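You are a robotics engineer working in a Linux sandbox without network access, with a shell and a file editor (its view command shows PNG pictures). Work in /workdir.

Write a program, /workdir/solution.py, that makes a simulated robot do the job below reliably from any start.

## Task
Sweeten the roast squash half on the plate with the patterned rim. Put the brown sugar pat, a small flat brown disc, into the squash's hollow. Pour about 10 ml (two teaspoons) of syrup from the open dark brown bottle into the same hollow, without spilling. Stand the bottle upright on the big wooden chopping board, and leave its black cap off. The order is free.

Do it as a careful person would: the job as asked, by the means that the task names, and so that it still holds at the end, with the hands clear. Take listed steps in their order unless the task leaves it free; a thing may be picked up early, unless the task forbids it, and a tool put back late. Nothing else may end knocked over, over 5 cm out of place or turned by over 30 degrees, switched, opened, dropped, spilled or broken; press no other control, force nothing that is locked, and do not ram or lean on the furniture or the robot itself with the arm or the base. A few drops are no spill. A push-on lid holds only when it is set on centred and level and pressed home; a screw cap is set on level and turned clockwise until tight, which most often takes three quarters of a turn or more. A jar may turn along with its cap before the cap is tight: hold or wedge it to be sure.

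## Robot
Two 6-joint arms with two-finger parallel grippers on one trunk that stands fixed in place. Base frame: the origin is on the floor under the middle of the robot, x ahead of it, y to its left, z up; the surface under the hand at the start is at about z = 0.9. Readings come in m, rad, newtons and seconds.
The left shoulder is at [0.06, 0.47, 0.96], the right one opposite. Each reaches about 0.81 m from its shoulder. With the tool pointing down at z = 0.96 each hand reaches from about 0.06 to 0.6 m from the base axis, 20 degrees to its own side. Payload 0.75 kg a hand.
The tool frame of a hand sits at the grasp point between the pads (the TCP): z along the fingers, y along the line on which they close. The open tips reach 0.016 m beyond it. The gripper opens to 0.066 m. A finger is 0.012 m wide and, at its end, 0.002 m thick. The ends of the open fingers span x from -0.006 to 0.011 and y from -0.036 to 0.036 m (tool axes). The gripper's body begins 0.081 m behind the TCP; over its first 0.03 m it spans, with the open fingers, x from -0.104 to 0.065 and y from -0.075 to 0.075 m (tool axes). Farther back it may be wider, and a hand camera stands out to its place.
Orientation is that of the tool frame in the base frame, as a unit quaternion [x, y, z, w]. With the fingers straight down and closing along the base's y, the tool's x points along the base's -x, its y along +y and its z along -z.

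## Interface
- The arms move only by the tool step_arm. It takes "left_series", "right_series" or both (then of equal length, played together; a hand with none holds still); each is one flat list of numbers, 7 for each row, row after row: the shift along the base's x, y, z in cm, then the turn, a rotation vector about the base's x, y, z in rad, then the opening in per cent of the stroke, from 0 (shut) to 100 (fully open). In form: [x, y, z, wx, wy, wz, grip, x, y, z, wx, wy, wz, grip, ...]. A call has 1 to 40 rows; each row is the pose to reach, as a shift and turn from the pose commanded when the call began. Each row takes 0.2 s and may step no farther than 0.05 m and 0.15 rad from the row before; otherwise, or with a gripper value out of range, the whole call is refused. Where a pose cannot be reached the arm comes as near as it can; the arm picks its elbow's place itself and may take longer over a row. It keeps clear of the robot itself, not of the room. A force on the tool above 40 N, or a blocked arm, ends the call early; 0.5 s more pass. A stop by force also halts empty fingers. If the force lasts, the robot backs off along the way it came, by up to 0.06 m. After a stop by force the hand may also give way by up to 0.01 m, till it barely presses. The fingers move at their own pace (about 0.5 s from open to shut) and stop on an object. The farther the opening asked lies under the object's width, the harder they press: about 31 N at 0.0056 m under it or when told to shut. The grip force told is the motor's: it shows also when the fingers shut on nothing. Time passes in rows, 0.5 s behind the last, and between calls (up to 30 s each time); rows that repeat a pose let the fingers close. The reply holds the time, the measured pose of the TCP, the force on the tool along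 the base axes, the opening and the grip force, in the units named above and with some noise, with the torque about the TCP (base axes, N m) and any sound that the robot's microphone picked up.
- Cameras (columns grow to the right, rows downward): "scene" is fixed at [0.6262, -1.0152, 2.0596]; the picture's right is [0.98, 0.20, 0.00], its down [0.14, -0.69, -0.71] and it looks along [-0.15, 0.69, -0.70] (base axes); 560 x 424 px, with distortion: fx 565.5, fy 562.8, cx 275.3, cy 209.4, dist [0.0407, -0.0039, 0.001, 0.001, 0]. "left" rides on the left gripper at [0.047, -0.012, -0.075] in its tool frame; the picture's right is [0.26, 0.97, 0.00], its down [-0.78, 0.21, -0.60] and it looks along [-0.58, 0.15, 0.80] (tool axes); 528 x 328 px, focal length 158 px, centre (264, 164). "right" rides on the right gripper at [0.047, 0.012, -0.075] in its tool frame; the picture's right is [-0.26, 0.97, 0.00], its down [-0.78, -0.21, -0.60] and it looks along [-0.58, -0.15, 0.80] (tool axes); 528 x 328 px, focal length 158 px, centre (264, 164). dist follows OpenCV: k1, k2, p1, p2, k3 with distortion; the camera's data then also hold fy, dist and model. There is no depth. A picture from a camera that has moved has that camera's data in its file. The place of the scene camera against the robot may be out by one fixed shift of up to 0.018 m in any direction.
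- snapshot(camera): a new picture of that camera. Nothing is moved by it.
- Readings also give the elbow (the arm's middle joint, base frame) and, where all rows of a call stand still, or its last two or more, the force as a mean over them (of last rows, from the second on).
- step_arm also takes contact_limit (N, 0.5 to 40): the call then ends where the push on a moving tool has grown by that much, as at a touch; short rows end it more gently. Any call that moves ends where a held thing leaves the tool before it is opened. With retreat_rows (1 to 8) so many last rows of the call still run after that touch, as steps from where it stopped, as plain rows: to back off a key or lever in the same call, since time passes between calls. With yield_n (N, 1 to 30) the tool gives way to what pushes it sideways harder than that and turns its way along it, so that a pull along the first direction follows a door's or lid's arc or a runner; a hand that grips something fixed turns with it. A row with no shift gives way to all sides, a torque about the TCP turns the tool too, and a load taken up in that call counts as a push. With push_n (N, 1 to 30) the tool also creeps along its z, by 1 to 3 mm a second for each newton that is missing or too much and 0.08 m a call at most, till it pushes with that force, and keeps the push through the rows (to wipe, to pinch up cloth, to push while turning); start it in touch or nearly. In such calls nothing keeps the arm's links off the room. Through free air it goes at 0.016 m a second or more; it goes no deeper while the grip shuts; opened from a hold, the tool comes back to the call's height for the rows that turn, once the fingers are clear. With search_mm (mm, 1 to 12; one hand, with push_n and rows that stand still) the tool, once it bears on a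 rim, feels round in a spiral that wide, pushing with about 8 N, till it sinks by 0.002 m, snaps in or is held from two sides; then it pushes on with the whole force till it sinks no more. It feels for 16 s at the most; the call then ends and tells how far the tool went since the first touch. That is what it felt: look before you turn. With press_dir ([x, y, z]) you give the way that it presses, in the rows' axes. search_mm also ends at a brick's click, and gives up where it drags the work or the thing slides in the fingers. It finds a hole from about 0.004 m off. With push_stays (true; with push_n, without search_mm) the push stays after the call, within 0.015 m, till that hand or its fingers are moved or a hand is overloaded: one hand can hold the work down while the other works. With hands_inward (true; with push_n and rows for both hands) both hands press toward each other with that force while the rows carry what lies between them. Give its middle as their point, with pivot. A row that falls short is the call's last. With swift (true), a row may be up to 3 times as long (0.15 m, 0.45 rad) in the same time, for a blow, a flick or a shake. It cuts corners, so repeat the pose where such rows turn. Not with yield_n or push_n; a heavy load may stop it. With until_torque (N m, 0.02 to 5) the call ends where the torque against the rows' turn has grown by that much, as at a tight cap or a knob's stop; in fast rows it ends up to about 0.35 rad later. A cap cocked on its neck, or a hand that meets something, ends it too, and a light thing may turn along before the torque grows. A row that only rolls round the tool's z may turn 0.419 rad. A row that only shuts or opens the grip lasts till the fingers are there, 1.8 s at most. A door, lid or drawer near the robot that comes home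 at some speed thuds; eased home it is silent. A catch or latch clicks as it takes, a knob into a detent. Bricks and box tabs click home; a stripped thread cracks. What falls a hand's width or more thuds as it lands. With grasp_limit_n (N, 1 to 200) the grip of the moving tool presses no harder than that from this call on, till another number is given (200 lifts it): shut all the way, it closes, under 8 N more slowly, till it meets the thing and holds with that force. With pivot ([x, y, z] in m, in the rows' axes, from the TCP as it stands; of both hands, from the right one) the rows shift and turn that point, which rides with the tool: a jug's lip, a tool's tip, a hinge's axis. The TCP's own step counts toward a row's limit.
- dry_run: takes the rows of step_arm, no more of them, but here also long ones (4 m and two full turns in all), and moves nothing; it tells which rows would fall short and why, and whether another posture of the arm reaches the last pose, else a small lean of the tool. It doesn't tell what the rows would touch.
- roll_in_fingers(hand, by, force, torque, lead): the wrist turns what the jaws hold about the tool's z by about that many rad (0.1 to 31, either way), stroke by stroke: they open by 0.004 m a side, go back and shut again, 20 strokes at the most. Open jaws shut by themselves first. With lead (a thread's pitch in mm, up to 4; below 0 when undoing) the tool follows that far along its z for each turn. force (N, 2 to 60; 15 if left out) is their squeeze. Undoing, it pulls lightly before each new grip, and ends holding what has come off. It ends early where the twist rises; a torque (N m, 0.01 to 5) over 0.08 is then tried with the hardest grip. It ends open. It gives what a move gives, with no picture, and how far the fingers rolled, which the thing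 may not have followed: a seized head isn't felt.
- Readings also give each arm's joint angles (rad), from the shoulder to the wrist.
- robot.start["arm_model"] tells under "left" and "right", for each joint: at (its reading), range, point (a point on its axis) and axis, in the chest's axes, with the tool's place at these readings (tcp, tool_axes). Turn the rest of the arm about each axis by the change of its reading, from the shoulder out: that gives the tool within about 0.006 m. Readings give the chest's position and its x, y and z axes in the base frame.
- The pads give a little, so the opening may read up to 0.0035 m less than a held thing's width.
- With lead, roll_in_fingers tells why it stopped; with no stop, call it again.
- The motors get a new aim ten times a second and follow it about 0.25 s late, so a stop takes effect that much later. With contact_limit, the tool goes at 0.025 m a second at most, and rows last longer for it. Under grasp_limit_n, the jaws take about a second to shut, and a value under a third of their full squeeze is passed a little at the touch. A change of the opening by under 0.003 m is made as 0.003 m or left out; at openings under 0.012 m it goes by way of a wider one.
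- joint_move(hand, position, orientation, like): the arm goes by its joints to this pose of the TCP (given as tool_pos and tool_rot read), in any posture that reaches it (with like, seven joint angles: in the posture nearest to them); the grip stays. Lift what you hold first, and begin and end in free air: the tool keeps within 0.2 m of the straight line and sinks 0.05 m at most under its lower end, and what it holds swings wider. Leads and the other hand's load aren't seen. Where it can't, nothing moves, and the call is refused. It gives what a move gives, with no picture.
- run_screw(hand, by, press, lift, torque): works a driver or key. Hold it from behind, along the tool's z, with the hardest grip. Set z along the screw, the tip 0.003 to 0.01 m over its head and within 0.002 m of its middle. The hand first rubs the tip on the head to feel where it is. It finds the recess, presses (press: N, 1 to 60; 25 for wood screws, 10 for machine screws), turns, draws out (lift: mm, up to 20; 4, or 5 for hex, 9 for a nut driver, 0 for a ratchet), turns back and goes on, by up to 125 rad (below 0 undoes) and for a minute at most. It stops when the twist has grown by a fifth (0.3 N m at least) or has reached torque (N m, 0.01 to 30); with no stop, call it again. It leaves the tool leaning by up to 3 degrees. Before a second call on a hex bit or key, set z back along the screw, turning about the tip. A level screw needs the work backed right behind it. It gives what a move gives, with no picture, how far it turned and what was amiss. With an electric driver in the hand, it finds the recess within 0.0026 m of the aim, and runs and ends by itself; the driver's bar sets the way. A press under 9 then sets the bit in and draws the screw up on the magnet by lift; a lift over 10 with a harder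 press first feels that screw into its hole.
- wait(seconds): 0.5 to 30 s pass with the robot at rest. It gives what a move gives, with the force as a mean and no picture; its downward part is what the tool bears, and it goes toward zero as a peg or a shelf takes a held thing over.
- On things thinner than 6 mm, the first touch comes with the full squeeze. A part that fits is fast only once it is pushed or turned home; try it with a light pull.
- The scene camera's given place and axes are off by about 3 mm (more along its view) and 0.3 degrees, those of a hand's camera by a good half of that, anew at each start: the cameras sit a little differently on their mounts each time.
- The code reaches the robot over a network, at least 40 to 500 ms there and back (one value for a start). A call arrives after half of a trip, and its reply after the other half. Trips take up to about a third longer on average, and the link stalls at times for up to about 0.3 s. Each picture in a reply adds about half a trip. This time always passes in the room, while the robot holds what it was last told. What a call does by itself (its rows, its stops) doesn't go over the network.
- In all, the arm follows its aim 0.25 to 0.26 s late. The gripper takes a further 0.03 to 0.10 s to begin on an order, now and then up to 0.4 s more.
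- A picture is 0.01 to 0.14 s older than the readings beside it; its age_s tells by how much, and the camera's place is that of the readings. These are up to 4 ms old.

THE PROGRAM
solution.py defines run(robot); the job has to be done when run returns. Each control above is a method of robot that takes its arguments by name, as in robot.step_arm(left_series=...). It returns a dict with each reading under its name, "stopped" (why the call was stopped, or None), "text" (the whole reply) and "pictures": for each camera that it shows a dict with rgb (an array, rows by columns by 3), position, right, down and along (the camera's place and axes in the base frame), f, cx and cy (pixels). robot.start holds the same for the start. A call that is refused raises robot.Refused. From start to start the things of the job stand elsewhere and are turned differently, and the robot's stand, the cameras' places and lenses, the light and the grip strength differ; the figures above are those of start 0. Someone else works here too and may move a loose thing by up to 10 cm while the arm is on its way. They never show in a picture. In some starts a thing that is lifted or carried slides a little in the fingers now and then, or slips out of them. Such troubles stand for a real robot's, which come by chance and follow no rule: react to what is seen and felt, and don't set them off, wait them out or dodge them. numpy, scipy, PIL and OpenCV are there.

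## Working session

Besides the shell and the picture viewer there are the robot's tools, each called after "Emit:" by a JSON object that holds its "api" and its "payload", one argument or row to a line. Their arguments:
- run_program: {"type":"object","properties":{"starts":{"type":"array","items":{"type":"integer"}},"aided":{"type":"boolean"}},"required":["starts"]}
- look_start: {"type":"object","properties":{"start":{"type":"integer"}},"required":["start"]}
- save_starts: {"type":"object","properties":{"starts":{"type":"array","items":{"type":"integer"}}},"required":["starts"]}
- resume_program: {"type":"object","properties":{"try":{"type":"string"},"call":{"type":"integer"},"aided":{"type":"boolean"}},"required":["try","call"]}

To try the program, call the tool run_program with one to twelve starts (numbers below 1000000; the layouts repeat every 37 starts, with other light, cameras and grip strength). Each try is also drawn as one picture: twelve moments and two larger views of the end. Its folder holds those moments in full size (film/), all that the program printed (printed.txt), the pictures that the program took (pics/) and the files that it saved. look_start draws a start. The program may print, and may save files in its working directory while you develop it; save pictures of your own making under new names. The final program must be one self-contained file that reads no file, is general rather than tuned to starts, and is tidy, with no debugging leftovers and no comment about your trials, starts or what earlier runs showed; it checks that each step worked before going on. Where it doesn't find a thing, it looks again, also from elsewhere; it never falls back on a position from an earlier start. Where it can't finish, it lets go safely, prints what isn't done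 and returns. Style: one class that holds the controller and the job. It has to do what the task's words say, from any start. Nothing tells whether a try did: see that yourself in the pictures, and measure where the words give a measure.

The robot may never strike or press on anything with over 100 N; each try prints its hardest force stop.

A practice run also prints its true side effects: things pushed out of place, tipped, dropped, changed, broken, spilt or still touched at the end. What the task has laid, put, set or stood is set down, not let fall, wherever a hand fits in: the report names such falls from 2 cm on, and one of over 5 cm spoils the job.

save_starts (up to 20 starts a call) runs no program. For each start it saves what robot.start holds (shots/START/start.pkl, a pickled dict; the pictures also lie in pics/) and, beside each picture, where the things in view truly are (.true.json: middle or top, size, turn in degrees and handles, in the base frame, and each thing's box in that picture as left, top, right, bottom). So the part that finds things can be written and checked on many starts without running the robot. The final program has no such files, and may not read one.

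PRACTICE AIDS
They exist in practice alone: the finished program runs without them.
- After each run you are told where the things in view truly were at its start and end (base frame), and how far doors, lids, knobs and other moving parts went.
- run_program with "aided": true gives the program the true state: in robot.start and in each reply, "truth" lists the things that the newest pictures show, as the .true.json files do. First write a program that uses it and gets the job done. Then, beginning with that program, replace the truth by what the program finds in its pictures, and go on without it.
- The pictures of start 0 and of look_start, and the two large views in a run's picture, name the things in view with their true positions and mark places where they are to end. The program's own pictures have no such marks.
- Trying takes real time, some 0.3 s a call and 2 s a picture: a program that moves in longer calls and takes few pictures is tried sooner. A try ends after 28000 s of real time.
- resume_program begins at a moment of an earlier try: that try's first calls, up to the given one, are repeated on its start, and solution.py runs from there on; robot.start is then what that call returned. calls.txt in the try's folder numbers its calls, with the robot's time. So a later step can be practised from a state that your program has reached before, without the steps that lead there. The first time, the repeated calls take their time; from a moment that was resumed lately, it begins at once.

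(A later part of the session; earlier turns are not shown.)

View /workdir/dev/m0.png

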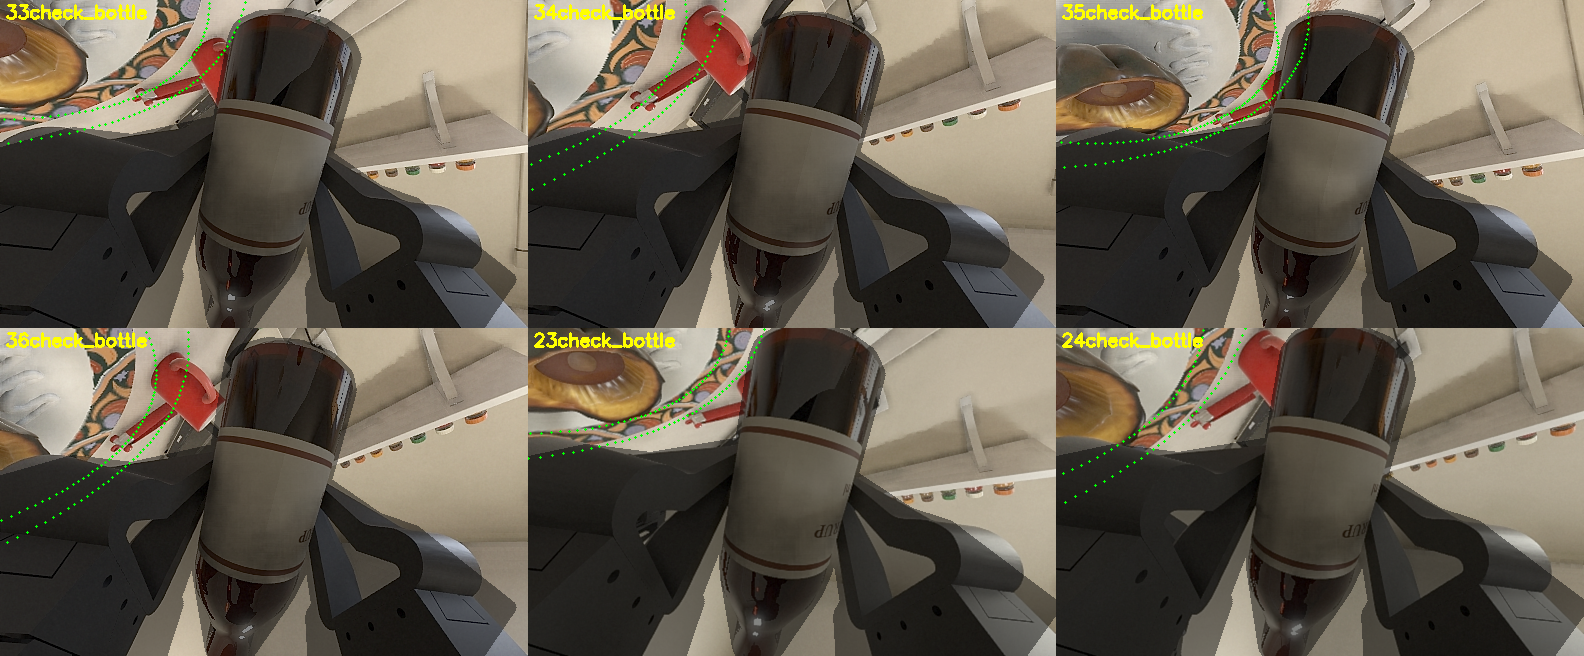

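```bash
cd /workdir; wc -l dev/core.py; sed -n 1,420p dev/core.py
```

```text
1056 dev/core.py
"""Sweeten a roast squash half: lay the sugar pat in its hollow, pour syrup on it, stand the bottle on the board."""
from contextlib import suppress
from types import SimpleNamespace

import cv2
import numpy as np
from scipy.spatial.transform import Rotation

UP = np.array([0.0, 0.0, 1.0])
DEG = np.pi / 180

# The robot (metres; tool frame where it concerns a hand).
SHOULDER = {"left": np.array([0.06, 0.47, 0.96]), "right": np.array([0.06, -0.47, 0.96])}
LENS_PLACE = {"left": np.array([0.047, -0.0124, -0.0755]), "right": np.array([0.047, 0.0124, -0.0755])}
LENS_AXES = {
    "left": np.array([[0.2555, 0.9668, 0], [-0.7763, 0.205, -0.596], [-0.5762, 0.1525, 0.803]]),
    "right": np.array([[-0.2555, 0.9668, 0], [-0.7763, -0.205, -0.596], [-0.5762, -0.1525, 0.803]]),
}
WRIST_REACH, HAND_LENGTH = 0.585, 0.2
PARK = {"left": np.array([0.35, 0.47, 1.2, 43 * DEG, 0, 0]), "right": np.array([0.3, -0.4, 1.13, 65 * DEG, 170 * DEG, 0])}
LOOKOUTS = ((0.32, 15 * DEG), (0.32, 50 * DEG), (0.44, 30 * DEG), (0.44, 60 * DEG))  # reach, bearing toward the middle
STROKE = 0.066
TIP = np.array([0.004, 0.0, 0.016])
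PAD = np.array([0.004, 0.0, 0.012])  # where the fingers meet a flat thing
# Finger shapes as (x, distance outward from the pad, z): two convex pieces, and the edges that the camera sees.
FINGER_PIECES = (
    np.array([[0, 0, 16.5], [9, 0, 16.5], [9, 2, 16.5], [0, 2, 16.5], [-14, 0, -55], [18, 0, -60],
              [14, 26, -30], [-8, 26, -30]]) / 1000,
    np.array([[14, 24, -28], [-12, 24, -28], [15, 38, -32], [-14, 40, -32], [17, 43, -60], [-20, 45, -55],
              [-20, 0, -55], [18, 0, -70], [-30, 45, -80], [-30, 0, -80]]) / 1000,
)
FINGER_EDGES = np.array([[[8.4, 4.1, 13.7], [12.7, 12.5, -6.8]], [[6.8, 0, 15.7], [2.2, 0, 15.7]],
                         [[-2.0, 0, 12.2], [-15.9, 3.8, -26.4]]]) / 1000

# The things (metres; heights from what each stands on).
COUNTER = 0.9
PLATE_BAND = ((0.1146, 0.0177), (0.1498, 0.026))  # radius and height of the pattern's inner and outer border
PLATE_PROFILE = np.array([[80, 7], [115, 18], [150, 26], [153, 26], [156, 0]]) / 1000  # radius, height
BOTTLE_PROFILE = np.array([[0, 27.8], [88, 27.8], [100, 26.2], [110, 23.3], [120, 18.6], [130, 13.4],
                           [135, 12.5], [150, 12.5]]) / 1000  # height, radius
BOTTLE_HEIGHT, NECK = BOTTLE_PROFILE[-1]
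BOTTLE_RADIUS = BOTTLE_PROFILE[0, 1]
LABEL = (0.027, 0.085)
GRASP_HEIGHT = 0.05
PAT_RADIUS, PAT_HEIGHT = 0.0098, 0.009
HOLLOW_FLOOR = 0.019
GLAZE_RADIUS, GLAZE_LEVEL = 0.0225, 0.024  # the glossy film that the hollow holds from roasting
HOLLOW_FLARE = 0.85  # growth of the hollow's radius with height
BOARD_TOP = 0.038
CARRY_HEIGHT = COUNTER + BOARD_TOP + 0.052  # of the bottle's foot
POUR_HEIGHT = 0.122  # of the hand over the hollow's floor; the gripper's rail then clears the squash
POUR_PITCH, POUR_SIDE = 4 * DEG, 15 * DEG
FIRST_TILT, LAST_TILT = 70 * DEG, 106 * DEG
DIP = np.array([-12, -8, -4, 0, 0, 0, -4, -8, -12]) * DEG  # row by row, from its deepest tilt
DOSE, LEAST_DOSE = 10.0, 8.5  # ml
MAP_STEP = 0.004


class Unfinished(Exception):
    """A step of the job could not be done."""


class SquashJob:
    def __init__(self, robot):
        self.robot = robot
        self.state = robot.start
        self.grip = {hand: 100.0 for hand in SHOULDER}
        self.command = {hand: self.pose(hand) for hand in SHOULDER}
        self.lens_shift = {hand: np.zeros(3) for hand in SHOULDER}
        self.lean = {hand: np.zeros(3) for hand in SHOULDER}  # true minus read turn, about the arm's own axes
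        self.plate = self.hollow = None
        self.survey = None  # the left camera's view of the board
        self.held = None  # the bottle's foot and axis in the left tool frame
        self.origin = {}  # where each hand took what it holds
        self.dose = 0.0  # ml poured so far

    # ------------------------------------------------------------------ geometry

    @staticmethod
    def unit(v):
        return v / np.maximum(np.linalg.norm(v, axis=-1, keepdims=True), 1e-12)

    @staticmethod
    def turn(vector):
        return Rotation.from_rotvec(vector).as_matrix()

    @classmethod
    def outward(cls, hand, point):
        """The level direction from the hand's shoulder to the point."""
        return cls.unit((point[:3] - SHOULDER[hand]) * [1, 1, 0])

    @classmethod
    def bearing(cls, hand, point):
        """The arm's own axes at this point: outward, to the left and up."""
        out = cls.outward(hand, point)
        return np.column_stack([out, np.cross(UP, out), UP])

    @staticmethod
    def posed(point, pitch=0.0, roll=0.0, side=0.0):
        """A hand's pose, or a change of it: the fingers pitch down, and turn aside out of the arm's upright plane."""
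        return np.r_[point, pitch, roll, side]

    @classmethod
    def axes(cls, hand, pose):
        return cls.bearing(hand, pose) @ Rotation.from_euler("YXZ", [np.pi / 2 + pose[3], -pose[5], pose[4]]).as_matrix()

    def true_axes(self, hand, pose):
        return self.turn(self.bearing(hand, pose) @ self.lean[hand]) @ self.axes(hand, pose)

    @classmethod
    def steepest(cls, hand, point, limit):
        """The steepest pitch up to the limit at which the hand reaches the point with some bend left in the elbow."""
        for pitch in np.arange(limit, 0, -DEG):
            wrist = point - HAND_LENGTH * (cls.outward(hand, point) * np.cos(pitch) - UP * np.sin(pitch))
            if np.linalg.norm(wrist - SHOULDER[hand]) < WRIST_REACH:
                break
        return pitch

    # ------------------------------------------------------------------ motion

    def pose(self, hand):
        """The pose that the motors read."""
        place = np.array(self.state[hand + "_tool_pos"])
        axes = Rotation.from_quat(self.state[hand + "_tool_rot"]).as_matrix()
        pitch, side, roll = Rotation.from_matrix(self.bearing(hand, place).T @ axes).as_euler("YXZ")
        return self.posed(place, (pitch + np.pi / 2) % (2 * np.pi) - np.pi, roll, -side)

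    def miss(self, hand, goal):
        """What the command must gain to bring the read pose to the goal.

        The turn aside is only commanded: a nearly straight wrist would whirl to correct it."""
        return np.r_[(goal - self.pose(hand))[:5], goal[5] - self.command[hand][5]]

    def swing(self, hand, pose):
        """Go through free air by the joints; this also makes the commanded pose exactly known."""
        quaternion = Rotation.from_matrix(self.axes(hand, pose)).as_quat()
        self.state = self.robot.joint_move(hand=hand, position=pose[:3].tolist(), orientation=quaternion.tolist())
        self.command[hand] = self.pose(hand) if self.state["stopped"] else np.array(pose)

    def play(self, hand, poses, **options):
        """Command these poses, one a row. Returns why the arm stopped, or None."""
        for first in range(0, len(poses), 40):
            start = self.command[hand]
            back = self.axes(hand, start).T
            rows = []
            for pose in poses[first:first + 40]:
                turn = Rotation.from_matrix(self.axes(hand, pose) @ back).as_rotvec()
                rows += np.r_[(pose[:3] - start[:3]) * 100, turn, self.grip[hand]].tolist()
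            self.state = self.robot.step_arm(**{hand + "_series": rows}, **options)
            self.command[hand] = np.array(pose)
            if self.state["stopped"]:
                self.command[hand] = self.pose(hand)
                return self.state["stopped"]
        return None

    def path(self, hand, start, goal, speed, spin=0.5):
        """Rows from start to goal that ease in and out; speed in m/s, spin in rad/s."""
        step = goal - start
        swept = np.linalg.norm(self.outward(hand, goal) - self.outward(hand, start)) * 1.3
        seconds = max(np.linalg.norm(step[:3]) / speed, (np.linalg.norm(step[3:5]) + abs(step[5]) + swept) / spin)
        count = int(seconds * 1.3 / 0.2) + 1
        share = np.arange(1, count + 1) / count
        return list(start + np.outer(share - 0.3 * np.sin(2 * np.pi * share) / (2 * np.pi), step))

    def move(self, hand, goal, speed=0.15, spin=0.5, within=0.004, tries=4):
        """Bring the read pose to the goal; the soft joints' error is taken out in a few more calls."""
        start = self.command[hand]
        stopped = self.play(hand, self.path(hand, start, start + self.miss(hand, goal), speed, spin))
        for _ in range(tries):
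            miss = self.miss(hand, goal)
            if stopped or np.linalg.norm(miss * [1, 1, 1, 0.1, 0.1, 0]) < within:
                break
            stopped = self.nudge(hand, np.clip(0.8 * miss, -0.02, 0.02))
        if stopped:
            raise Unfinished(stopped)

    def nudge(self, hand, step, rows=1, **options):
        """Change the commanded pose by this step, evenly over some rows. Returns why the arm stopped, or None."""
        return self.play(hand, [self.command[hand] + step * (row + 1) / rows for row in range(rows)], **options)

    def shift(self, hand, back, up, speed=0.06):
        """Move the hand toward its shoulder and upward."""
        pose = np.r_[self.pose(hand)[:5], self.command[hand][5]]
        self.move(hand, pose + self.posed(up * UP - back * self.outward(hand, pose)), speed, within=0.01, tries=3)

    def touch_down(self, hand, goal):
        """Lower the hand till it, or its load, bears on something. Returns whether that is at about the goal's height.

        The joints' friction also halts the hand at times, so a touch is a halt that lasts or that takes more force."""
        height, idle, friction = self.pose(hand)[2], 0, max(self.state[hand + "_force"][2], 8)
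        while height > goal[2] - 0.016 and idle < 0.045:
            near = height < goal[2] + 0.016
            step = self.miss(hand, goal) * (0 if near and idle else 0.5)
            step[2] = -0.003 if near else -0.007
            if self.nudge(hand, step, 2):
                break
            force, idle = self.state[hand + "_force"][2], idle - step[2]
            self.note("down", self.pose(hand) - goal, idle, self.state[hand + "_force"], friction)
            if self.pose(hand)[2] < height - 0.002:
                height, idle, friction = self.pose(hand)[2], 0, friction if near else max(friction, force)
            elif force > friction + 6 or (near and idle > 0.01):
                return near
        return False

    def set_grip(self, hand, width, **options):
        self.grip[hand] = float(np.clip(100 * width / STROKE, 0, 100))
        self.play(hand, [self.command[hand]] * 3, **options)
        return self.state[hand + "_gripper_width"]

    # ------------------------------------------------------------------ cameras

    def view(self, name, picture):
        """A picture with its camera's pose; for a hand also the tool's pose and where the fingers hide the room."""
        u, _, v = np.linalg.svd(np.array([picture["right"], picture["down"], picture["along"]]))
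        view = SimpleNamespace(
            name=name, rgb=np.asarray(picture["rgb"], np.float32), eye=np.array(picture["position"], float), axes=u @ v,
            focal=np.array([picture["f"], picture.get("fy", picture["f"])]), dist=picture.get("dist"),
            centre=np.array([picture["cx"], picture["cy"]]) - 0.5, clear=np.ones(picture["rgb"].shape[:2], np.uint8))
        if name == "scene":
            return view
        view.tool = view.axes.T @ LENS_AXES[name]
        view.tcp = view.eye - view.tool @ LENS_PLACE[name]
        view.eye += view.tool @ self.lens_shift[name]
        for side in (-1, 1):
            for piece in FINGER_PIECES:
                points = (piece + [0, self.state[name + "_gripper_width"] / 2, 0]) * [1, side, 1]
                self.hide(view, view.tcp + points @ view.tool.T, 5)
        view.lean = np.zeros(3)
        self.tip_view(view)
        return view

    def look(self, name):
        return self.view(name, self.robot.snapshot(camera=name)["pictures"][name])

    def tip_view(self, view):
        """Turn a hand's view about its TCP to the lean now known for that hand."""
        turn = self.turn(self.bearing(view.name, view.tcp) @ (self.lean[view.name] - view.lean))
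        view.lean = self.lean[view.name]
        view.eye = view.tcp + turn @ (view.eye - view.tcp)
        view.axes = view.axes @ turn.T
        view.tool = turn @ view.tool

    def hide(self, view, points, margin):
        """Leave the outline of these points, and some pixels round it, out of all searches."""
        hull = cv2.convexHull(np.clip(self.project(view, points), -5000, 5000).astype(np.int32))
        cv2.fillPoly(view.clear, [hull], 0)
        cv2.polylines(view.clear, [hull], True, 0, 2 * margin + 1)

    @staticmethod
    def project(view, points):
        local = (points - view.eye) @ view.axes.T
        flat = local[..., :2] / np.maximum(local[..., 2:], 1e-3)
        if view.dist is not None:
            k1, k2, p1, p2, k3 = view.dist
            x, y = flat[..., 0], flat[..., 1]
            r = np.minimum(x * x + y * y, 2)
            gain = 1 + r * (k1 + r * (k2 + r * k3))
            flat = np.stack([x * gain + 2 * p1 * x * y + p2 * (r + 2 * x * x),
                             y * gain + p1 * (r + 2 * y * y) + 2 * p2 * x * y], -1)
        return flat * view.focal + view.centre

    @staticmethod
    def sample(image, pixels, smooth=True):
        """Image values at an array of pixels (rows by columns by 2); zero outside."""
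        pixels = np.clip(pixels, -10, 2000).astype(np.float32)
        mode = cv2.INTER_LINEAR if smooth else cv2.INTER_NEAREST
        return np.concatenate([cv2.remap(image, pixels[i:i + 30000], None, mode) for i in range(0, len(pixels), 30000)])

    @staticmethod
    def blur(image, sigma):
        return cv2.GaussianBlur(image, (0, 0), sigma)

    @staticmethod
    def grid(centre, spans, step):
        ticks = [np.arange(-round(span / step), round(span / step) + 1) * step for span in spans]
        return centre + np.stack(np.meshgrid(*ticks), -1).reshape(-1, 3)

    def overhead(self, view, centre, span, step):
        """A level square as the view shows it: its points, their colours, and whether each is in sight."""
        points = self.grid(centre, (span, span, 0), step)
        points = points.reshape(2 * round(span / step) + 1, -1, 3)
        pixels = self.project(view, points)
        return points, self.sample(view.rgb, pixels), self.sample(view.clear, pixels, False) > 0

    @staticmethod
    def ground(tones):
        """The usual tone of the paler of these points."""
        return np.median(tones[tones[:, 1] >= np.percentile(tones[:, 1], 55)], 0)

    # ------------------------------------------------------------------ fitting outlines to pictures
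    # An outline is a set of points on a thing's edges, each with the normal of the plane through the eye and the
    # edge. The normal points to the brighter side.

    def edge_pixels(self, view, outline):
        points, normals = outline
        return self.project(view, points), self.unit(normals @ view.axes[:2].T)

    def contrast(self, view, shade, outline, gap):
        """For each of many outlines: how much brighter the picture is on the side that should be, point by point."""
        pixels, across = self.edge_pixels(view, outline)
        sides = [pixels + gap * across, pixels - gap * across]
        bright, dark = (self.sample(shade, side) for side in sides)
        seen = self.sample(view.clear, sides[0], False) & self.sample(view.clear, sides[1], False)
        return (bright - dark) / (bright + dark + 20) * seen, seen

    def nearest_edges(self, view, shade, outline, reach):
        """Where each point's edge really lies, within reach pixels; and whether there is one."""
        pixels, across = self.edge_pixels(view, outline)
        steps = np.arange(-reach - 1.5, reach + 1.6, 0.5)
        lines = pixels[:, None] + steps[:, None] * across[:, None]
        values = self.sample(self.blur(shade, 0.5 + reach / 10), lines)
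        rise, steps = values[:, 4:] - values[:, :-4], steps[2:-2]
        best = np.argmax((rise * np.exp(-0.3 * (steps / reach) ** 2))[:, 1:-1], 1) + 1
        a, b, c = (rise[np.arange(len(best)), best + k] for k in (-1, 0, 1))
        offset = steps[best] + 0.5 * np.clip(0.5 * (a - c) / np.minimum(a - 2 * b + c, -1e-6), -1, 1)
        seen = self.sample(view.clear, lines, False).all(1)
        return pixels + offset[:, None] * across, across, seen, seen & (b > 10)

    def align(self, view, shade, model, spread, reaches):
        """Find the numbers, near zero by the given spread, for which model(numbers) lies on the picture's edges.

        Returns them with the share of the visible points that have an edge, and the number of such points."""
        spread = np.array(spread)
        numbers = np.zeros(len(spread))
        for reach in reaches:
            targets, across, seen, found = self.nearest_edges(view, shade, model(numbers), reach)

            def misses(trial):
                return ((self.project(view, model(trial)[0]) - targets) * across).sum(1)

            for _ in range(4):
                miss = misses(numbers)
                slopes = np.column_stack([(misses(numbers + 0.01 * step) - miss) / 0.01 for step in np.diag(spread)])
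                weighted = slopes.T * found / (1 + (3 * miss / reach) ** 2) / reach
                numbers = numbers - spread * np.linalg.solve(weighted @ slopes + np.eye(len(spread)),
                                                             weighted @ miss + numbers / spread)
        slack = np.maximum(0.0009 * view.focal[0] / np.linalg.norm(model(numbers)[0] - view.eye, axis=1), 1)
        hits = np.sum(found & (np.abs(misses(numbers)) < slack))
        return numbers, hits / max(seen.sum(), 1), hits

    def fit_round(self, view, shade, outline_of, foot, axis, shift, tilt, reaches):
        """Fit a round thing's place and axis, trusting the guess by shift (m) and tilt (rad)."""
        first = self.unit(np.cross(axis, view.axes[0] + 0.3 * view.axes[2]))
        sideways = np.array([first, np.cross(axis, first)])

        def placed(numbers):
            return foot + numbers[:3], self.unit(axis + numbers[3:] @ sideways)

        numbers, share, hits = self.align(view, shade, lambda n: outline_of(view.eye, *placed(n)),
                                          np.r_[np.ones(3) * shift, tilt, tilt], reaches)
        foot, axis = placed(numbers)
        return SimpleNamespace(foot=foot, axis=axis, share=share, hits=hits)

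    def circle_outline(self, eye, centre, axis, radius, count, sign):
        """A circle that is brighter outside (sign 1) or inside (sign -1)."""
        first = self.unit(np.cross(axis, [1.0, 0, 0]))
        angles = np.arange(count)[:, None] * 2 * np.pi / count
        radial = np.cos(angles) * first + np.sin(angles) * np.cross(axis, first)
        points = centre[..., None, :] + radius * radial
        return points, sign * np.cross(points - eye, np.cross(axis, radial))

    def plate_outline(self, eye, foot, axis, count=120):
        rings = [self.circle_outline(eye, foot + height * axis, axis, radius, count, sign)
                 for (radius, height), sign in zip(PLATE_BAND, (-1, 1))]
        return tuple(np.concatenate(part, -2) for part in zip(*rings))

    def bottle_outline(self, eye, foot, axis, count=16):
        """The label's lower and upper border, the mouth's rim, and both flanks of the dark glass."""
        arc = np.linspace(-0.85, 0.85, count)
        flank = np.r_[np.linspace(0.007, 0.023, count // 3), np.linspace(0.09, 0.146, count)]
        heights = np.r_[np.repeat(LABEL, count), np.full(count // 2, BOTTLE_HEIGHT), flank, flank]
        round_by = np.r_[arc, arc, arc[::2], np.ones(len(flank)), -np.ones(len(flank))]
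        ring = np.r_[np.ones(count), -np.ones(count), np.ones(count // 2), np.zeros(2 * len(flank))]
        radii = np.interp(heights, *BOTTLE_PROFILE.T)
        slopes = (np.interp(heights + 0.002, *BOTTLE_PROFILE.T) - np.interp(heights - 0.002, *BOTTLE_PROFILE.T)) / 0.004
        to_eye = eye - foot
        above = (to_eye @ axis)[..., None]
        distance = np.linalg.norm(to_eye - above * axis, axis=-1, keepdims=True) + 1e-6
        front = ((to_eye - above * axis) / distance)[..., None, :]
        angles = round_by * np.arccos(np.clip((radii + slopes * (above - heights)) / distance, -1, 1))
        angles = angles + np.pi * ((heights == BOTTLE_HEIGHT) & (above > BOTTLE_HEIGHT))
        radial = np.cos(angles)[..., None] * front + np.sin(angles)[..., None] * np.cross(axis, front)
        points = foot[..., None, :] + heights[:, None] * axis + radii[:, None] * radial
        planes = np.cross(points - eye, np.cross(axis, radial))
        planes *= (np.sign(planes @ axis) * ring)[..., None]
        return points, np.where(ring[:, None] == 0, radial - slopes[:, None] * axis, planes)

    # ------------------------------------------------------------------ finding things

    def calibrate_lens(self, view):
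        """Measure how a hand's camera sits on its mount, from the edges of the open fingers."""
        points, normals = [], []
        for side in (-1, 1):
            for (start, end), count in zip((FINGER_EDGES + [0, STROKE / 2, 0]) * [1, side, 1], (12, 6, 12)):
                normal = np.cross(start - LENS_PLACE[view.name], end - start)
                normal *= np.sign(normal @ (start - [0.003, side * (STROKE / 2 + 0.004), 0]))
                points += list(np.linspace(start, end, count))
                normals += [normal] * count
        points, normals = np.array(points), np.array(normals) @ view.tool.T
        whole = SimpleNamespace(**{**vars(view), "clear": np.ones_like(view.clear)})
        shift, share, _ = self.align(whole, view.rgb.max(2), lambda n: (view.tcp + (points - n) @ view.tool.T, normals),
                                     [0.002] * 3, (8, 5, 3, 2))
        if share > 0.6:
            self.lens_shift[view.name] = self.lens_shift[view.name] + shift
        return share > 0.6

    def level_view(self, view, found):
        """A thing known to stand upright tells how the hand truly leans: correct the view and the thing's place."""
        error = np.cross(found.axis, UP)
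        self.lean[view.name] = view.lean + error @ self.bearing(view.name, view.tcp)
        self.tip_view(view)
        found.foot = view.tcp + self.turn(error) @ (found.foot - view.tcp)
        found.axis = UP

    def find_plate(self, view, near, span, least=70):
        """The middle of the plate's foot, or None; at least so many points of its pattern's borders must be seen."""
        shade = view.rgb.min(2)
        scale = view.focal[0] / np.linalg.norm(near - view.eye)
        feet = self.grid(near, (span, span, 0), 0.008)
        score, _ = self.contrast(view, self.blur(shade, 0.004 * scale), self.plate_outline(view.eye, feet, UP, 72),
```

```bash
cd /workdir; sed -n 420,760p dev/core.py
```

```text
        score, _ = self.contrast(view, self.blur(shade, 0.004 * scale), self.plate_outline(view.eye, feet, UP, 72),
                                 0.009 * scale)
        foot = feet[np.argmax(np.minimum(score, 0.25).sum(1))]
        if view.name == "scene":
            found = self.fit_round(view, shade, self.plate_outline, foot, UP, 0.012, 0.005, (5, 3, 2, 2))
        else:
            found = self.fit_round(view, shade, self.plate_outline, foot, UP, 0.015, 0.01 + least / 1200, (14, 10, 7, 4, 3, 2))
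        self.note("plate", view.name, found.foot, found.share, found.hits)
        if found.share < 0.6 or found.hits < least:
            return None
        if view.name != "scene":
            self.level_view(view, found)
        return found.foot

    def find_pat(self, view, near, span):
        """The middle of the pat's underside, or None: a brown spot of its size, alone on a pale ground."""
        points, rgb, seen = self.overhead(view, near + PAT_HEIGHT / 2 * UP, span + 0.03, 0.001)
        if seen.sum() < 500:
            return None
        tone = np.log(self.blur(rgb, 1) + 8)
        relative = tone - self.ground(tone[seen])
        brown = seen & (relative[..., 1] < -0.35) & (relative @ [3, -2, -1] > 0.45)
        count, labels, stats, middles = cv2.connectedComponentsWithStats(
            cv2.morphologyEx(brown.astype(np.uint8), cv2.MORPH_OPEN, np.ones((5, 5))))
        best, least = None, 1.1
        for label in range(1, count):
            column, row = np.round(middles[label]).astype(int)
            if not 80 < stats[label, cv2.CC_STAT_AREA] < 900 or min(row, column, len(seen) - 1 - max(row, column)) < 26:
                continue
            window = np.s_[row - 26:row + 27, column - 26:column + 27]
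            distance = np.linalg.norm(points[window] - points[row, column], axis=-1)
            ring = seen[window] & (distance > 0.018) & (distance < 0.026)
            if ring.sum() < 300 or not seen[window][distance < 0.008].all():
                continue
            local = tone[window] - self.ground(tone[window][ring])
            red, green, blue = local[distance < 0.005].mean(0)
            spot = points[window][(labels[window] == label) & (local[..., 1] < 0.42 * green)]
            if len(spot) < 80:
                continue
            width, length = 4 * np.sqrt(np.linalg.eigvalsh(np.cov(spot[:, :2].T)))
            pale, clutter = (local[ring][:, 1] > -0.35).mean(), brown[window][ring].mean()
            misfit = np.linalg.norm([(width - 0.017) / 0.007, (length - 0.02) / 0.012, (green + 1) / 0.6, clutter / 0.15,
                                     (red - green - 0.26) / 0.16, (green - blue - 0.2) / 0.18, (1 - pale) / 0.8])
            self.note("spot", points[row, column], width, length, green, red - green, green - blue, pale, clutter, misfit)
            if misfit < least:
                best, least = spot.mean(0) - PAT_HEIGHT / 2 * UP, misfit
        return best

    def find_held_pat(self, view):
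        """Where the pat's middle is in the right tool frame, as seen against a pale ground."""
        def edge(numbers):
            middle = view.tcp + view.tool @ (PAD + [numbers[0], 0, 0])
            return self.circle_outline(view.eye, middle, UP, PAT_RADIUS + numbers[1], 48, 1)

        (along, size), share, hits = self.align(view, view.rgb[..., 2], edge, [0.004, 0.001], (10, 6, 4, 2))
        self.note("heldpat", along, size, share, hits)
        return PAD + [along * (share > 0.5), 0, 0]

    def flesh_shade(self, view):
        """How yellow the picture is: the squash's flesh is bright in this, glaze and syrup are dark."""
        return 3 * np.maximum(view.rgb[..., 1] - view.rgb[..., 2], 0)

    def find_hollow(self, view, near, span):
        """The middle of the hollow's floor, or None: a dark disc with yellow flesh round it."""
        shade, rise = self.flesh_shade(view), (GLAZE_LEVEL - HOLLOW_FLOOR) * UP
        scale = view.focal[0] / np.linalg.norm(near - view.eye)
        places = self.grid(near + rise, (span, span, 0), 0.004)
        score, seen = self.contrast(view, self.blur(shade, 0.002 * scale),
                                    self.circle_outline(view.eye, places, UP, 1.15 * GLAZE_RADIUS, 24, 1), 0.006 * scale)
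        place = places[np.argmax(np.minimum(score, 0.3).sum(1) / np.maximum(seen.sum(1), 14))]
        numbers, share, hits = self.align(
            view, shade, lambda n: self.circle_outline(view.eye, place + [n[0], n[1], 0], UP, 1.05 * GLAZE_RADIUS + n[2], 48, 1),
            [0.005, 0.005, 0.002], np.maximum(np.array([0.006, 0.004, 0.003]) * scale, 2))
        place = place + [*numbers[:2], 0]
        pixels = self.project(view, self.circle_outline(view.eye, place + 0.01 * UP, UP, 0.031, 48, 1)[0])[None]
        red, green, blue = self.sample(view.rgb, pixels)[self.sample(view.clear, pixels, False) > 0].T
        yellow = np.sum((blue < 0.5 * red) & (green - blue > 0.12 * red))
        self.note("hollow", place, share, hits, numbers[2], yellow, len(red))
        return place - rise if share > 0.45 and hits > 14 and yellow > 0.7 * len(red) else None

    def locate_hollow(self, view):
        """Bring the places of the plate and the hollow up to date from a view of the right hand."""
        plate = self.find_plate(view, self.plate, 0.12)
        if plate is not None:
            self.hollow, self.plate = self.hollow + plate - self.plate, plate
        hollow = self.find_hollow(view, self.hollow, 0.02)
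        if hollow is None:
            hollow = self.find_hollow(view, np.r_[self.plate[:2], self.hollow[2]], 0.07)
        if hollow is not None:
            self.hollow = hollow
        return hollow is not None

    def pool_volume(self, view):
        """The millilitres of syrup in the hollow, from how wide the pool has spread up the flaring wall."""
        def edge(numbers):
            surface = self.hollow + numbers + (GLAZE_LEVEL - HOLLOW_FLOOR + 0.002) * UP
            return self.circle_outline(view.eye, surface, UP, radius(numbers), 96, 1)

        def radius(numbers):
            return GLAZE_RADIUS + HOLLOW_FLARE * (numbers[2] + 0.002)

        found, share, _ = self.align(view, self.flesh_shade(view), edge, [0.001, 0.001, 0.004], (8, 5, 3, 2, 2))
        if share < 0.3:
            raise Unfinished("the pool of syrup was lost from sight")
        return 1e6 * np.pi * (radius(found) ** 3 - GLAZE_RADIUS ** 3) / (3 * HOLLOW_FLARE)

    @staticmethod
    def bottle_shade(view, distance):
        """The picture's green, with the label's print and stripes wiped out."""
        size = 2 * int(0.0025 * view.focal[0] / distance) + 1
        return cv2.morphologyEx(view.rgb[..., 1], cv2.MORPH_CLOSE, cv2.getStructuringElement(cv2.MORPH_ELLIPSE, (size, size)))

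    def bottle_score(self, view, shade, feet, axis, gap):
        """How well the picture shows a bottle at each of these places: label borders and flanks must all be there."""
        score, _ = self.contrast(view, self.blur(shade, gap / 2), self.bottle_outline(view.eye, feet, axis, 8), gap)
        score = np.minimum(score, 0.4)
        parts = [score[:, :8], score[:, 8:16], score[:, 20:30], score[:, 30:]]
        means = np.array([part.mean(1) for part in parts])
        return means.mean(0) + means[:2].min(0)

    def find_bottle(self, view, near, span):
        """The middle of the standing bottle's foot, or None."""
        feet = self.grid(near, (span, span, 0), 0.005)
        scale = view.focal[0] / np.linalg.norm(near + 0.06 * UP - view.eye)
        score = self.bottle_score(view, view.rgb[..., 1], feet, UP, 0.007 * scale)
        fixed = view.name == "scene"
        fits = []
        for _ in range(5):
            peak = feet[np.argmax(score)]
            score[np.linalg.norm(feet - peak, axis=1) < 0.025] = -np.inf
            scale = view.focal[0] / np.linalg.norm(peak + 0.06 * UP - view.eye)
            close = self.grid(peak, (0.018, 0.018, 0 if fixed else 0.012), 0.003)
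            shade = self.bottle_shade(view, view.focal[0] / scale)
            peak = close[np.argmax(self.bottle_score(view, shade, close, UP, 0.004 * scale))]
            reaches = np.maximum(np.array([0.004, 0.003, 0.002, 0.001]) * scale, 2)
            fits.append(self.fit_round(view, shade, self.bottle_outline, peak, UP,
                                       (0.008, 0.008, 0.0005 if fixed else 0.008), 0.005 if fixed else 0.05, reaches))
            if fits[-1].hits > 55 and fits[-1].share > 0.7:
                break
        found = max(fits, key=lambda fit: fit.hits - 100 * np.linalg.norm(fit.axis - UP))
        proof = 1 if span > 0.03 else 0.75  # less is needed where the place is known already
        if found.share < 0.55 * proof or found.hits < 38 * proof:
            return None
        if not fixed:
            self.level_view(view, found)
        return found.foot

    def find_held_bottle(self, view):
        """Measure how the bottle sits in the left hand; it may have slid or swivelled between the pads."""
        shade = self.bottle_shade(view, 0.06)
        guesses = []
        for angle in np.arange(-20, 61, 4) * DEG:
            axis, aside = view.tool @ [-np.cos(angle), 0, -np.sin(angle)], view.tool @ [-np.sin(angle), 0, np.cos(angle)]
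            feet = np.array([view.tcp - height * axis + depth * aside for height in np.arange(0.02, 0.11, 0.002)
                             for depth in np.arange(-0.016, 0.013, 0.002)])
            score = self.bottle_score(view, shade, feet, axis, 5)
            guesses.append((score.max(), feet[np.argmax(score)], axis))
        guesses.sort(key=lambda guess: -guess[0])
        guesses.insert(0, (0, view.tcp + view.tool @ self.held.foot, view.tool @ self.held.axis))
        found = max((self.fit_round(view, shade, self.bottle_outline, foot, axis, 0.003, 0.05, (8, 6, 4, 3, 2))
                     for _, foot, axis in guesses[:5]), key=lambda fit: fit.hits)
        self.note("held", found.share, found.hits, view.tool.T @ (found.foot - view.tcp), view.tool.T @ found.axis)
        if found.share < 0.4 or found.hits < 25:
            return False
        self.held = SimpleNamespace(foot=view.tool.T @ (found.foot - view.tcp), axis=view.tool.T @ found.axis)
        return True

    def map_board(self, view):
        """A level map at the board's height: its points, and their distances from all but bare wood and from tall things."""
        points, rgb, seen = self.overhead(view, SHOULDER["left"] * [1, 1, 0] + [0.6, 0, COUNTER + BOARD_TOP], 0.48, MAP_STEP)
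        tone = np.log(self.blur(view.rgb, 0.7) + 8) - self.ground(np.log(rgb[seen] + 8))
        red, green, blue = np.moveaxis(tone, -1, 0)
        wood = (view.clear > 0) & (red - green > 0.16) & (red - green < 0.8) & (green - blue > 0.08) & (green > -1.5)
        on_map = self.sample(wood * -green, self.project(view, points), False)
        if np.count_nonzero(on_map) > 1000:
            wood &= -green < np.median(on_map[on_map != 0]) + 0.4
        layers = [cv2.medianBlur(self.sample(wood.astype(np.uint8), self.project(view, points + height * UP), False), 3)
                  for height in np.arange(0, 0.11, 0.02)]
        bare = MAP_STEP * cv2.distanceTransform(np.pad(layers[0], 1), cv2.DIST_L2, 5)[1:-1, 1:-1]
        top = np.zeros_like(layers[0])
        if bare.max() > 0.03:
            cv2.fillPoly(top, [cv2.convexHull(cv2.findNonZero((bare > 0.025).astype(np.uint8)))], 1)
        hidden = cv2.morphologyEx(1 - np.max(layers, 0), cv2.MORPH_OPEN, np.ones((3, 3)))
        tall = hidden & cv2.dilate(top, np.ones((9, 9))) & seen
        return SimpleNamespace(points=points, bare=bare, open=MAP_STEP * cv2.distanceTransform(1 - tall, cv2.DIST_L2, 5))

    def board_spot(self, board, bare):
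        """The best place for the bottle, or None: on bare wood, in reach, with room for the hand behind it."""
        points = board.points
        reach = np.linalg.norm((points - SHOULDER["left"])[..., :2], axis=-1)
        out = (points - SHOULDER["left"])[..., :2] / reach[..., None]
        cells = (points - points[0, 0])[..., :2] / MAP_STEP
        room = np.min([self.sample(board.open, cells - back * out / MAP_STEP) for back in np.arange(0, 0.25, 0.03)], 0)
        fit = (bare > 0.04) & (room > 0.1) & (reach < 0.73)
        score = np.minimum(np.minimum(bare, room - 0.07), 0.11) - np.interp(reach, (0.4, 0.6, 0.65, 0.73), (0.007, 0, 0.002, 0.06))
        best = np.unravel_index(np.argmax(score + fit), score.shape)
        self.note("boardspot", points[best], bare[best], room[best], reach[best])
        return points[best] if fit[best] else None

    def seek(self, hand, name, find):
        """Look for a thing with the scene camera, then with the hand's camera from one place after another."""
        side = np.sign(SHOULDER[hand][1])
        near = np.array([0.42, 0.15 * side, COUNTER])
        place = find(self.look("scene"), near, 0.35)
        for reach, bearing in LOOKOUTS:
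            if place is not None:
                break
            point = SHOULDER[hand] + [reach * np.cos(bearing), -side * reach * np.sin(bearing), 0.22]
            self.move(hand, self.posed(point, 60 * DEG, PARK[hand][4]), tries=0)
            place = find(self.look(hand), near, 0.35)
        if place is None:
            raise Unfinished(f"the {name} was not found")
        return place

    def find_squash(self):
        """Find the plate and the hollow on it, unless their places are known."""
        if self.plate is None:
            self.plate = self.seek("right", "plate", self.find_plate)
            self.hollow = self.plate + HOLLOW_FLOOR * UP
            self.move("right", self.watch_pose(0.15, 0.25), tries=0)
            self.locate_hollow(self.look("right"))

    def watch_hollow(self):
        """Put the right hand's camera close over the hollow, a little to the side, and return what it sees."""
        self.find_squash()
        for _ in range(4):
            goal = self.watch_pose(0.105, 0.15)
            if np.linalg.norm((goal - self.pose("right"))[:3]) > 0.012:
                self.move("right", goal, 0.1, tries=1)
            view, before = self.look("right"), self.hollow
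            if self.locate_hollow(view) and np.linalg.norm(self.hollow - before) < 0.012:
                return view
        self.plate = None
        raise Unfinished("the squash's hollow was not found")

    def watch_pose(self, back, height):
        """The right hand's pose that has its camera this far behind and above the hollow."""
        pose = self.posed(self.hollow - back * self.outward("right", self.hollow) + height * UP, 35 * DEG, PARK["right"][4])
        pose[:3] -= self.axes("right", pose) @ LENS_PLACE["right"]
        return pose

    # ------------------------------------------------------------------ the sugar pat

    def holds(self, hand):
        low, high = (0.04, 0.06) if hand == "left" else (0.006, 0.025)
        return self.grip[hand] == 0 and low < self.state[hand + "_gripper_width"] < high

    def tip_pose(self, point, tip=TIP, pitch=76 * DEG):
        """The right hand's pose, from above and with level fingertips, that puts its tip (tool frame) at the point."""
        pose = self.posed(point, self.steepest("right", point + 0.02 * UP, pitch), PARK["right"][4])
        for _ in range(3):
            pose[5] += self.true_axes("right", pose)[2, 1]
        pose[:3] -= self.true_axes("right", pose) @ tip
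        return pose

    def take_pat(self, pat):
        """Come down on the pat step by step, looking anew before each, and pinch it lightly.

        Where the squash overhangs it, the hand comes at a slant."""
        distances = (0.1, 0.05, 0.02)
        stage = 0
        for _ in range(12):
            overhung = np.linalg.norm((pat - self.hollow)[:2]) < 0.085
            pitch = (56 if overhung else 76) * DEG
            self.move("right", self.tip_pose(pat, TIP + distances[stage] * UP, pitch), within=0.002 if stage == 2 else 0.008)
            seen = self.find_pat(self.look("right"), pat, 0.13)
            if seen is not None:
                seen[2] = COUNTER + np.interp(np.linalg.norm((seen - self.plate)[:2]), *PLATE_PROFILE.T)
            elif overhung and stage:
                seen = pat
            else:
                raise Unfinished("the sugar pat was lost from sight")
            moved, pat = np.linalg.norm(seen - pat), seen
            self.note("pat", stage, pat, moved)
            stage = 0 if moved > 0.03 else stage + (moved < 0.005 or stage < 2)
            if stage == len(distances):
                break
            self.grip["right"] = 100 * (0.042 if stage == 2 else STROKE) / STROKE
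        else:
            raise Unfinished("the hand did not come to rest over the sugar pat")
        goal = self.tip_pose(pat + (0.005 if overhung else 0.0015) * self.outward("right", pat), TIP, pitch)
        if not self.touch_down("right", goal):
            raise Unfinished("the fingertips did not get down beside the sugar pat")
        self.straddle_pat(pat)
        self.origin["right"] = goal
        self.set_grip("right", 0, grasp_limit_n=4)
        self.note("shut", self.state["right_gripper_width"], self.state["right_grasp_force"])
        if not self.holds("right"):
            raise Unfinished("the fingers missed the sugar pat")
        self.shift("right", 0.04 * overhung, 0.04)

    def straddle_pat(self, pat):
        """Lift the fingertips just clear of the ground that they touch, and bring the pat's widest part between them.

        Pinched higher up or off its middle, it would squirt out of the grip."""
        height = self.pose("right")[2] + 0.0008
        self.nudge("right", self.posed(0.0003 * (self.state["right_force"][2] + 7) * UP))
        for _ in range(14):
            view = self.look("right")
            seen = self.find_pat(view, np.r_[pat[:2], (view.tcp + view.tool @ TIP)[2] - 0.002], 0.02)
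            miss = np.zeros(3) if seen is None else (seen - view.tcp - view.tool @ PAD) * [1, 1, 0]
            along, across, _ = miss @ view.tool
            rise = height - self.pose("right")[2]
            self.note("straddle", along, across, rise, self.state["right_force"])
            aside, uneven = abs(along) > 0.0013 or abs(across) > 0.003, abs(rise) > 0.0007
            if not aside and not uneven:
                break
            self.nudge("right", self.posed(0.8 * miss * aside + (rise + 0.0005 * np.sign(rise)) * uneven * UP))

    def lay_pat(self):
        """Carry the pat low to the squash's near side, centre it over the hollow by the camera and set it down."""
        out = self.outward("right", self.hollow)
        near = np.linalg.norm((self.pose("right")[:3] - self.hollow)[:2]) < 0.085
        self.move("right", self.tip_pose(self.hollow - 0.09 * out + (0.044 if near else 0.03) * UP), 0.1, tries=0)
        pat = self.find_held_pat(self.look("right"))
        self.move("right", self.tip_pose(self.hollow - 0.075 * out + 0.044 * UP), 0.1, within=0.006, tries=2)
        for _ in range(5):
            if not self.holds("right"):
                raise Unfinished("the sugar pat slipped out of the fingers")
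            self.move("right", self.tip_pose(self.hollow + 0.048 * UP, pat), 0.06, within=0.003)
            view, before = self.look("right"), self.hollow
            self.hide(view, self.circle_outline(view.eye, view.tcp + view.tool @ pat, UP, 1.1 * PAT_RADIUS, 12, 1)[0], 2)
            if not self.locate_hollow(view) and self.find_plate(view, self.plate, 0.02) is None:
                self.plate = None
                raise Unfinished("the squash was lost from sight")
            self.note("lay", self.hollow, self.hollow - before)
            if np.linalg.norm(self.hollow - before) < 0.008:
                break
        self.move("right", self.tip_pose(self.hollow + 0.012 * UP, pat), 0.03, within=0.0015, tries=3)
        self.look("right")
        self.set_grip("right", self.state["right_gripper_width"] + 0.008)
        self.shift("right", 0, 0.06, 0.04)
        self.set_grip("right", STROKE)

    def shows_pat(self, view):
        """Whether the pat's matt top stands out of the dark glaze in the hollow."""
        points, rgb, seen = self.overhead(view, self.hollow + 0.008 * UP, 0.02, 0.001)
        distance = np.linalg.norm((points - self.hollow)[..., :2], axis=-1)
        green = rgb[..., 1] + 5
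        spot = cv2.erode(self.blur(green, 1), np.ones((6, 6)))[seen & (distance < 0.014)]
        self.note("patspot", spot.max() / np.percentile(green[distance < 0.02], 25))
```

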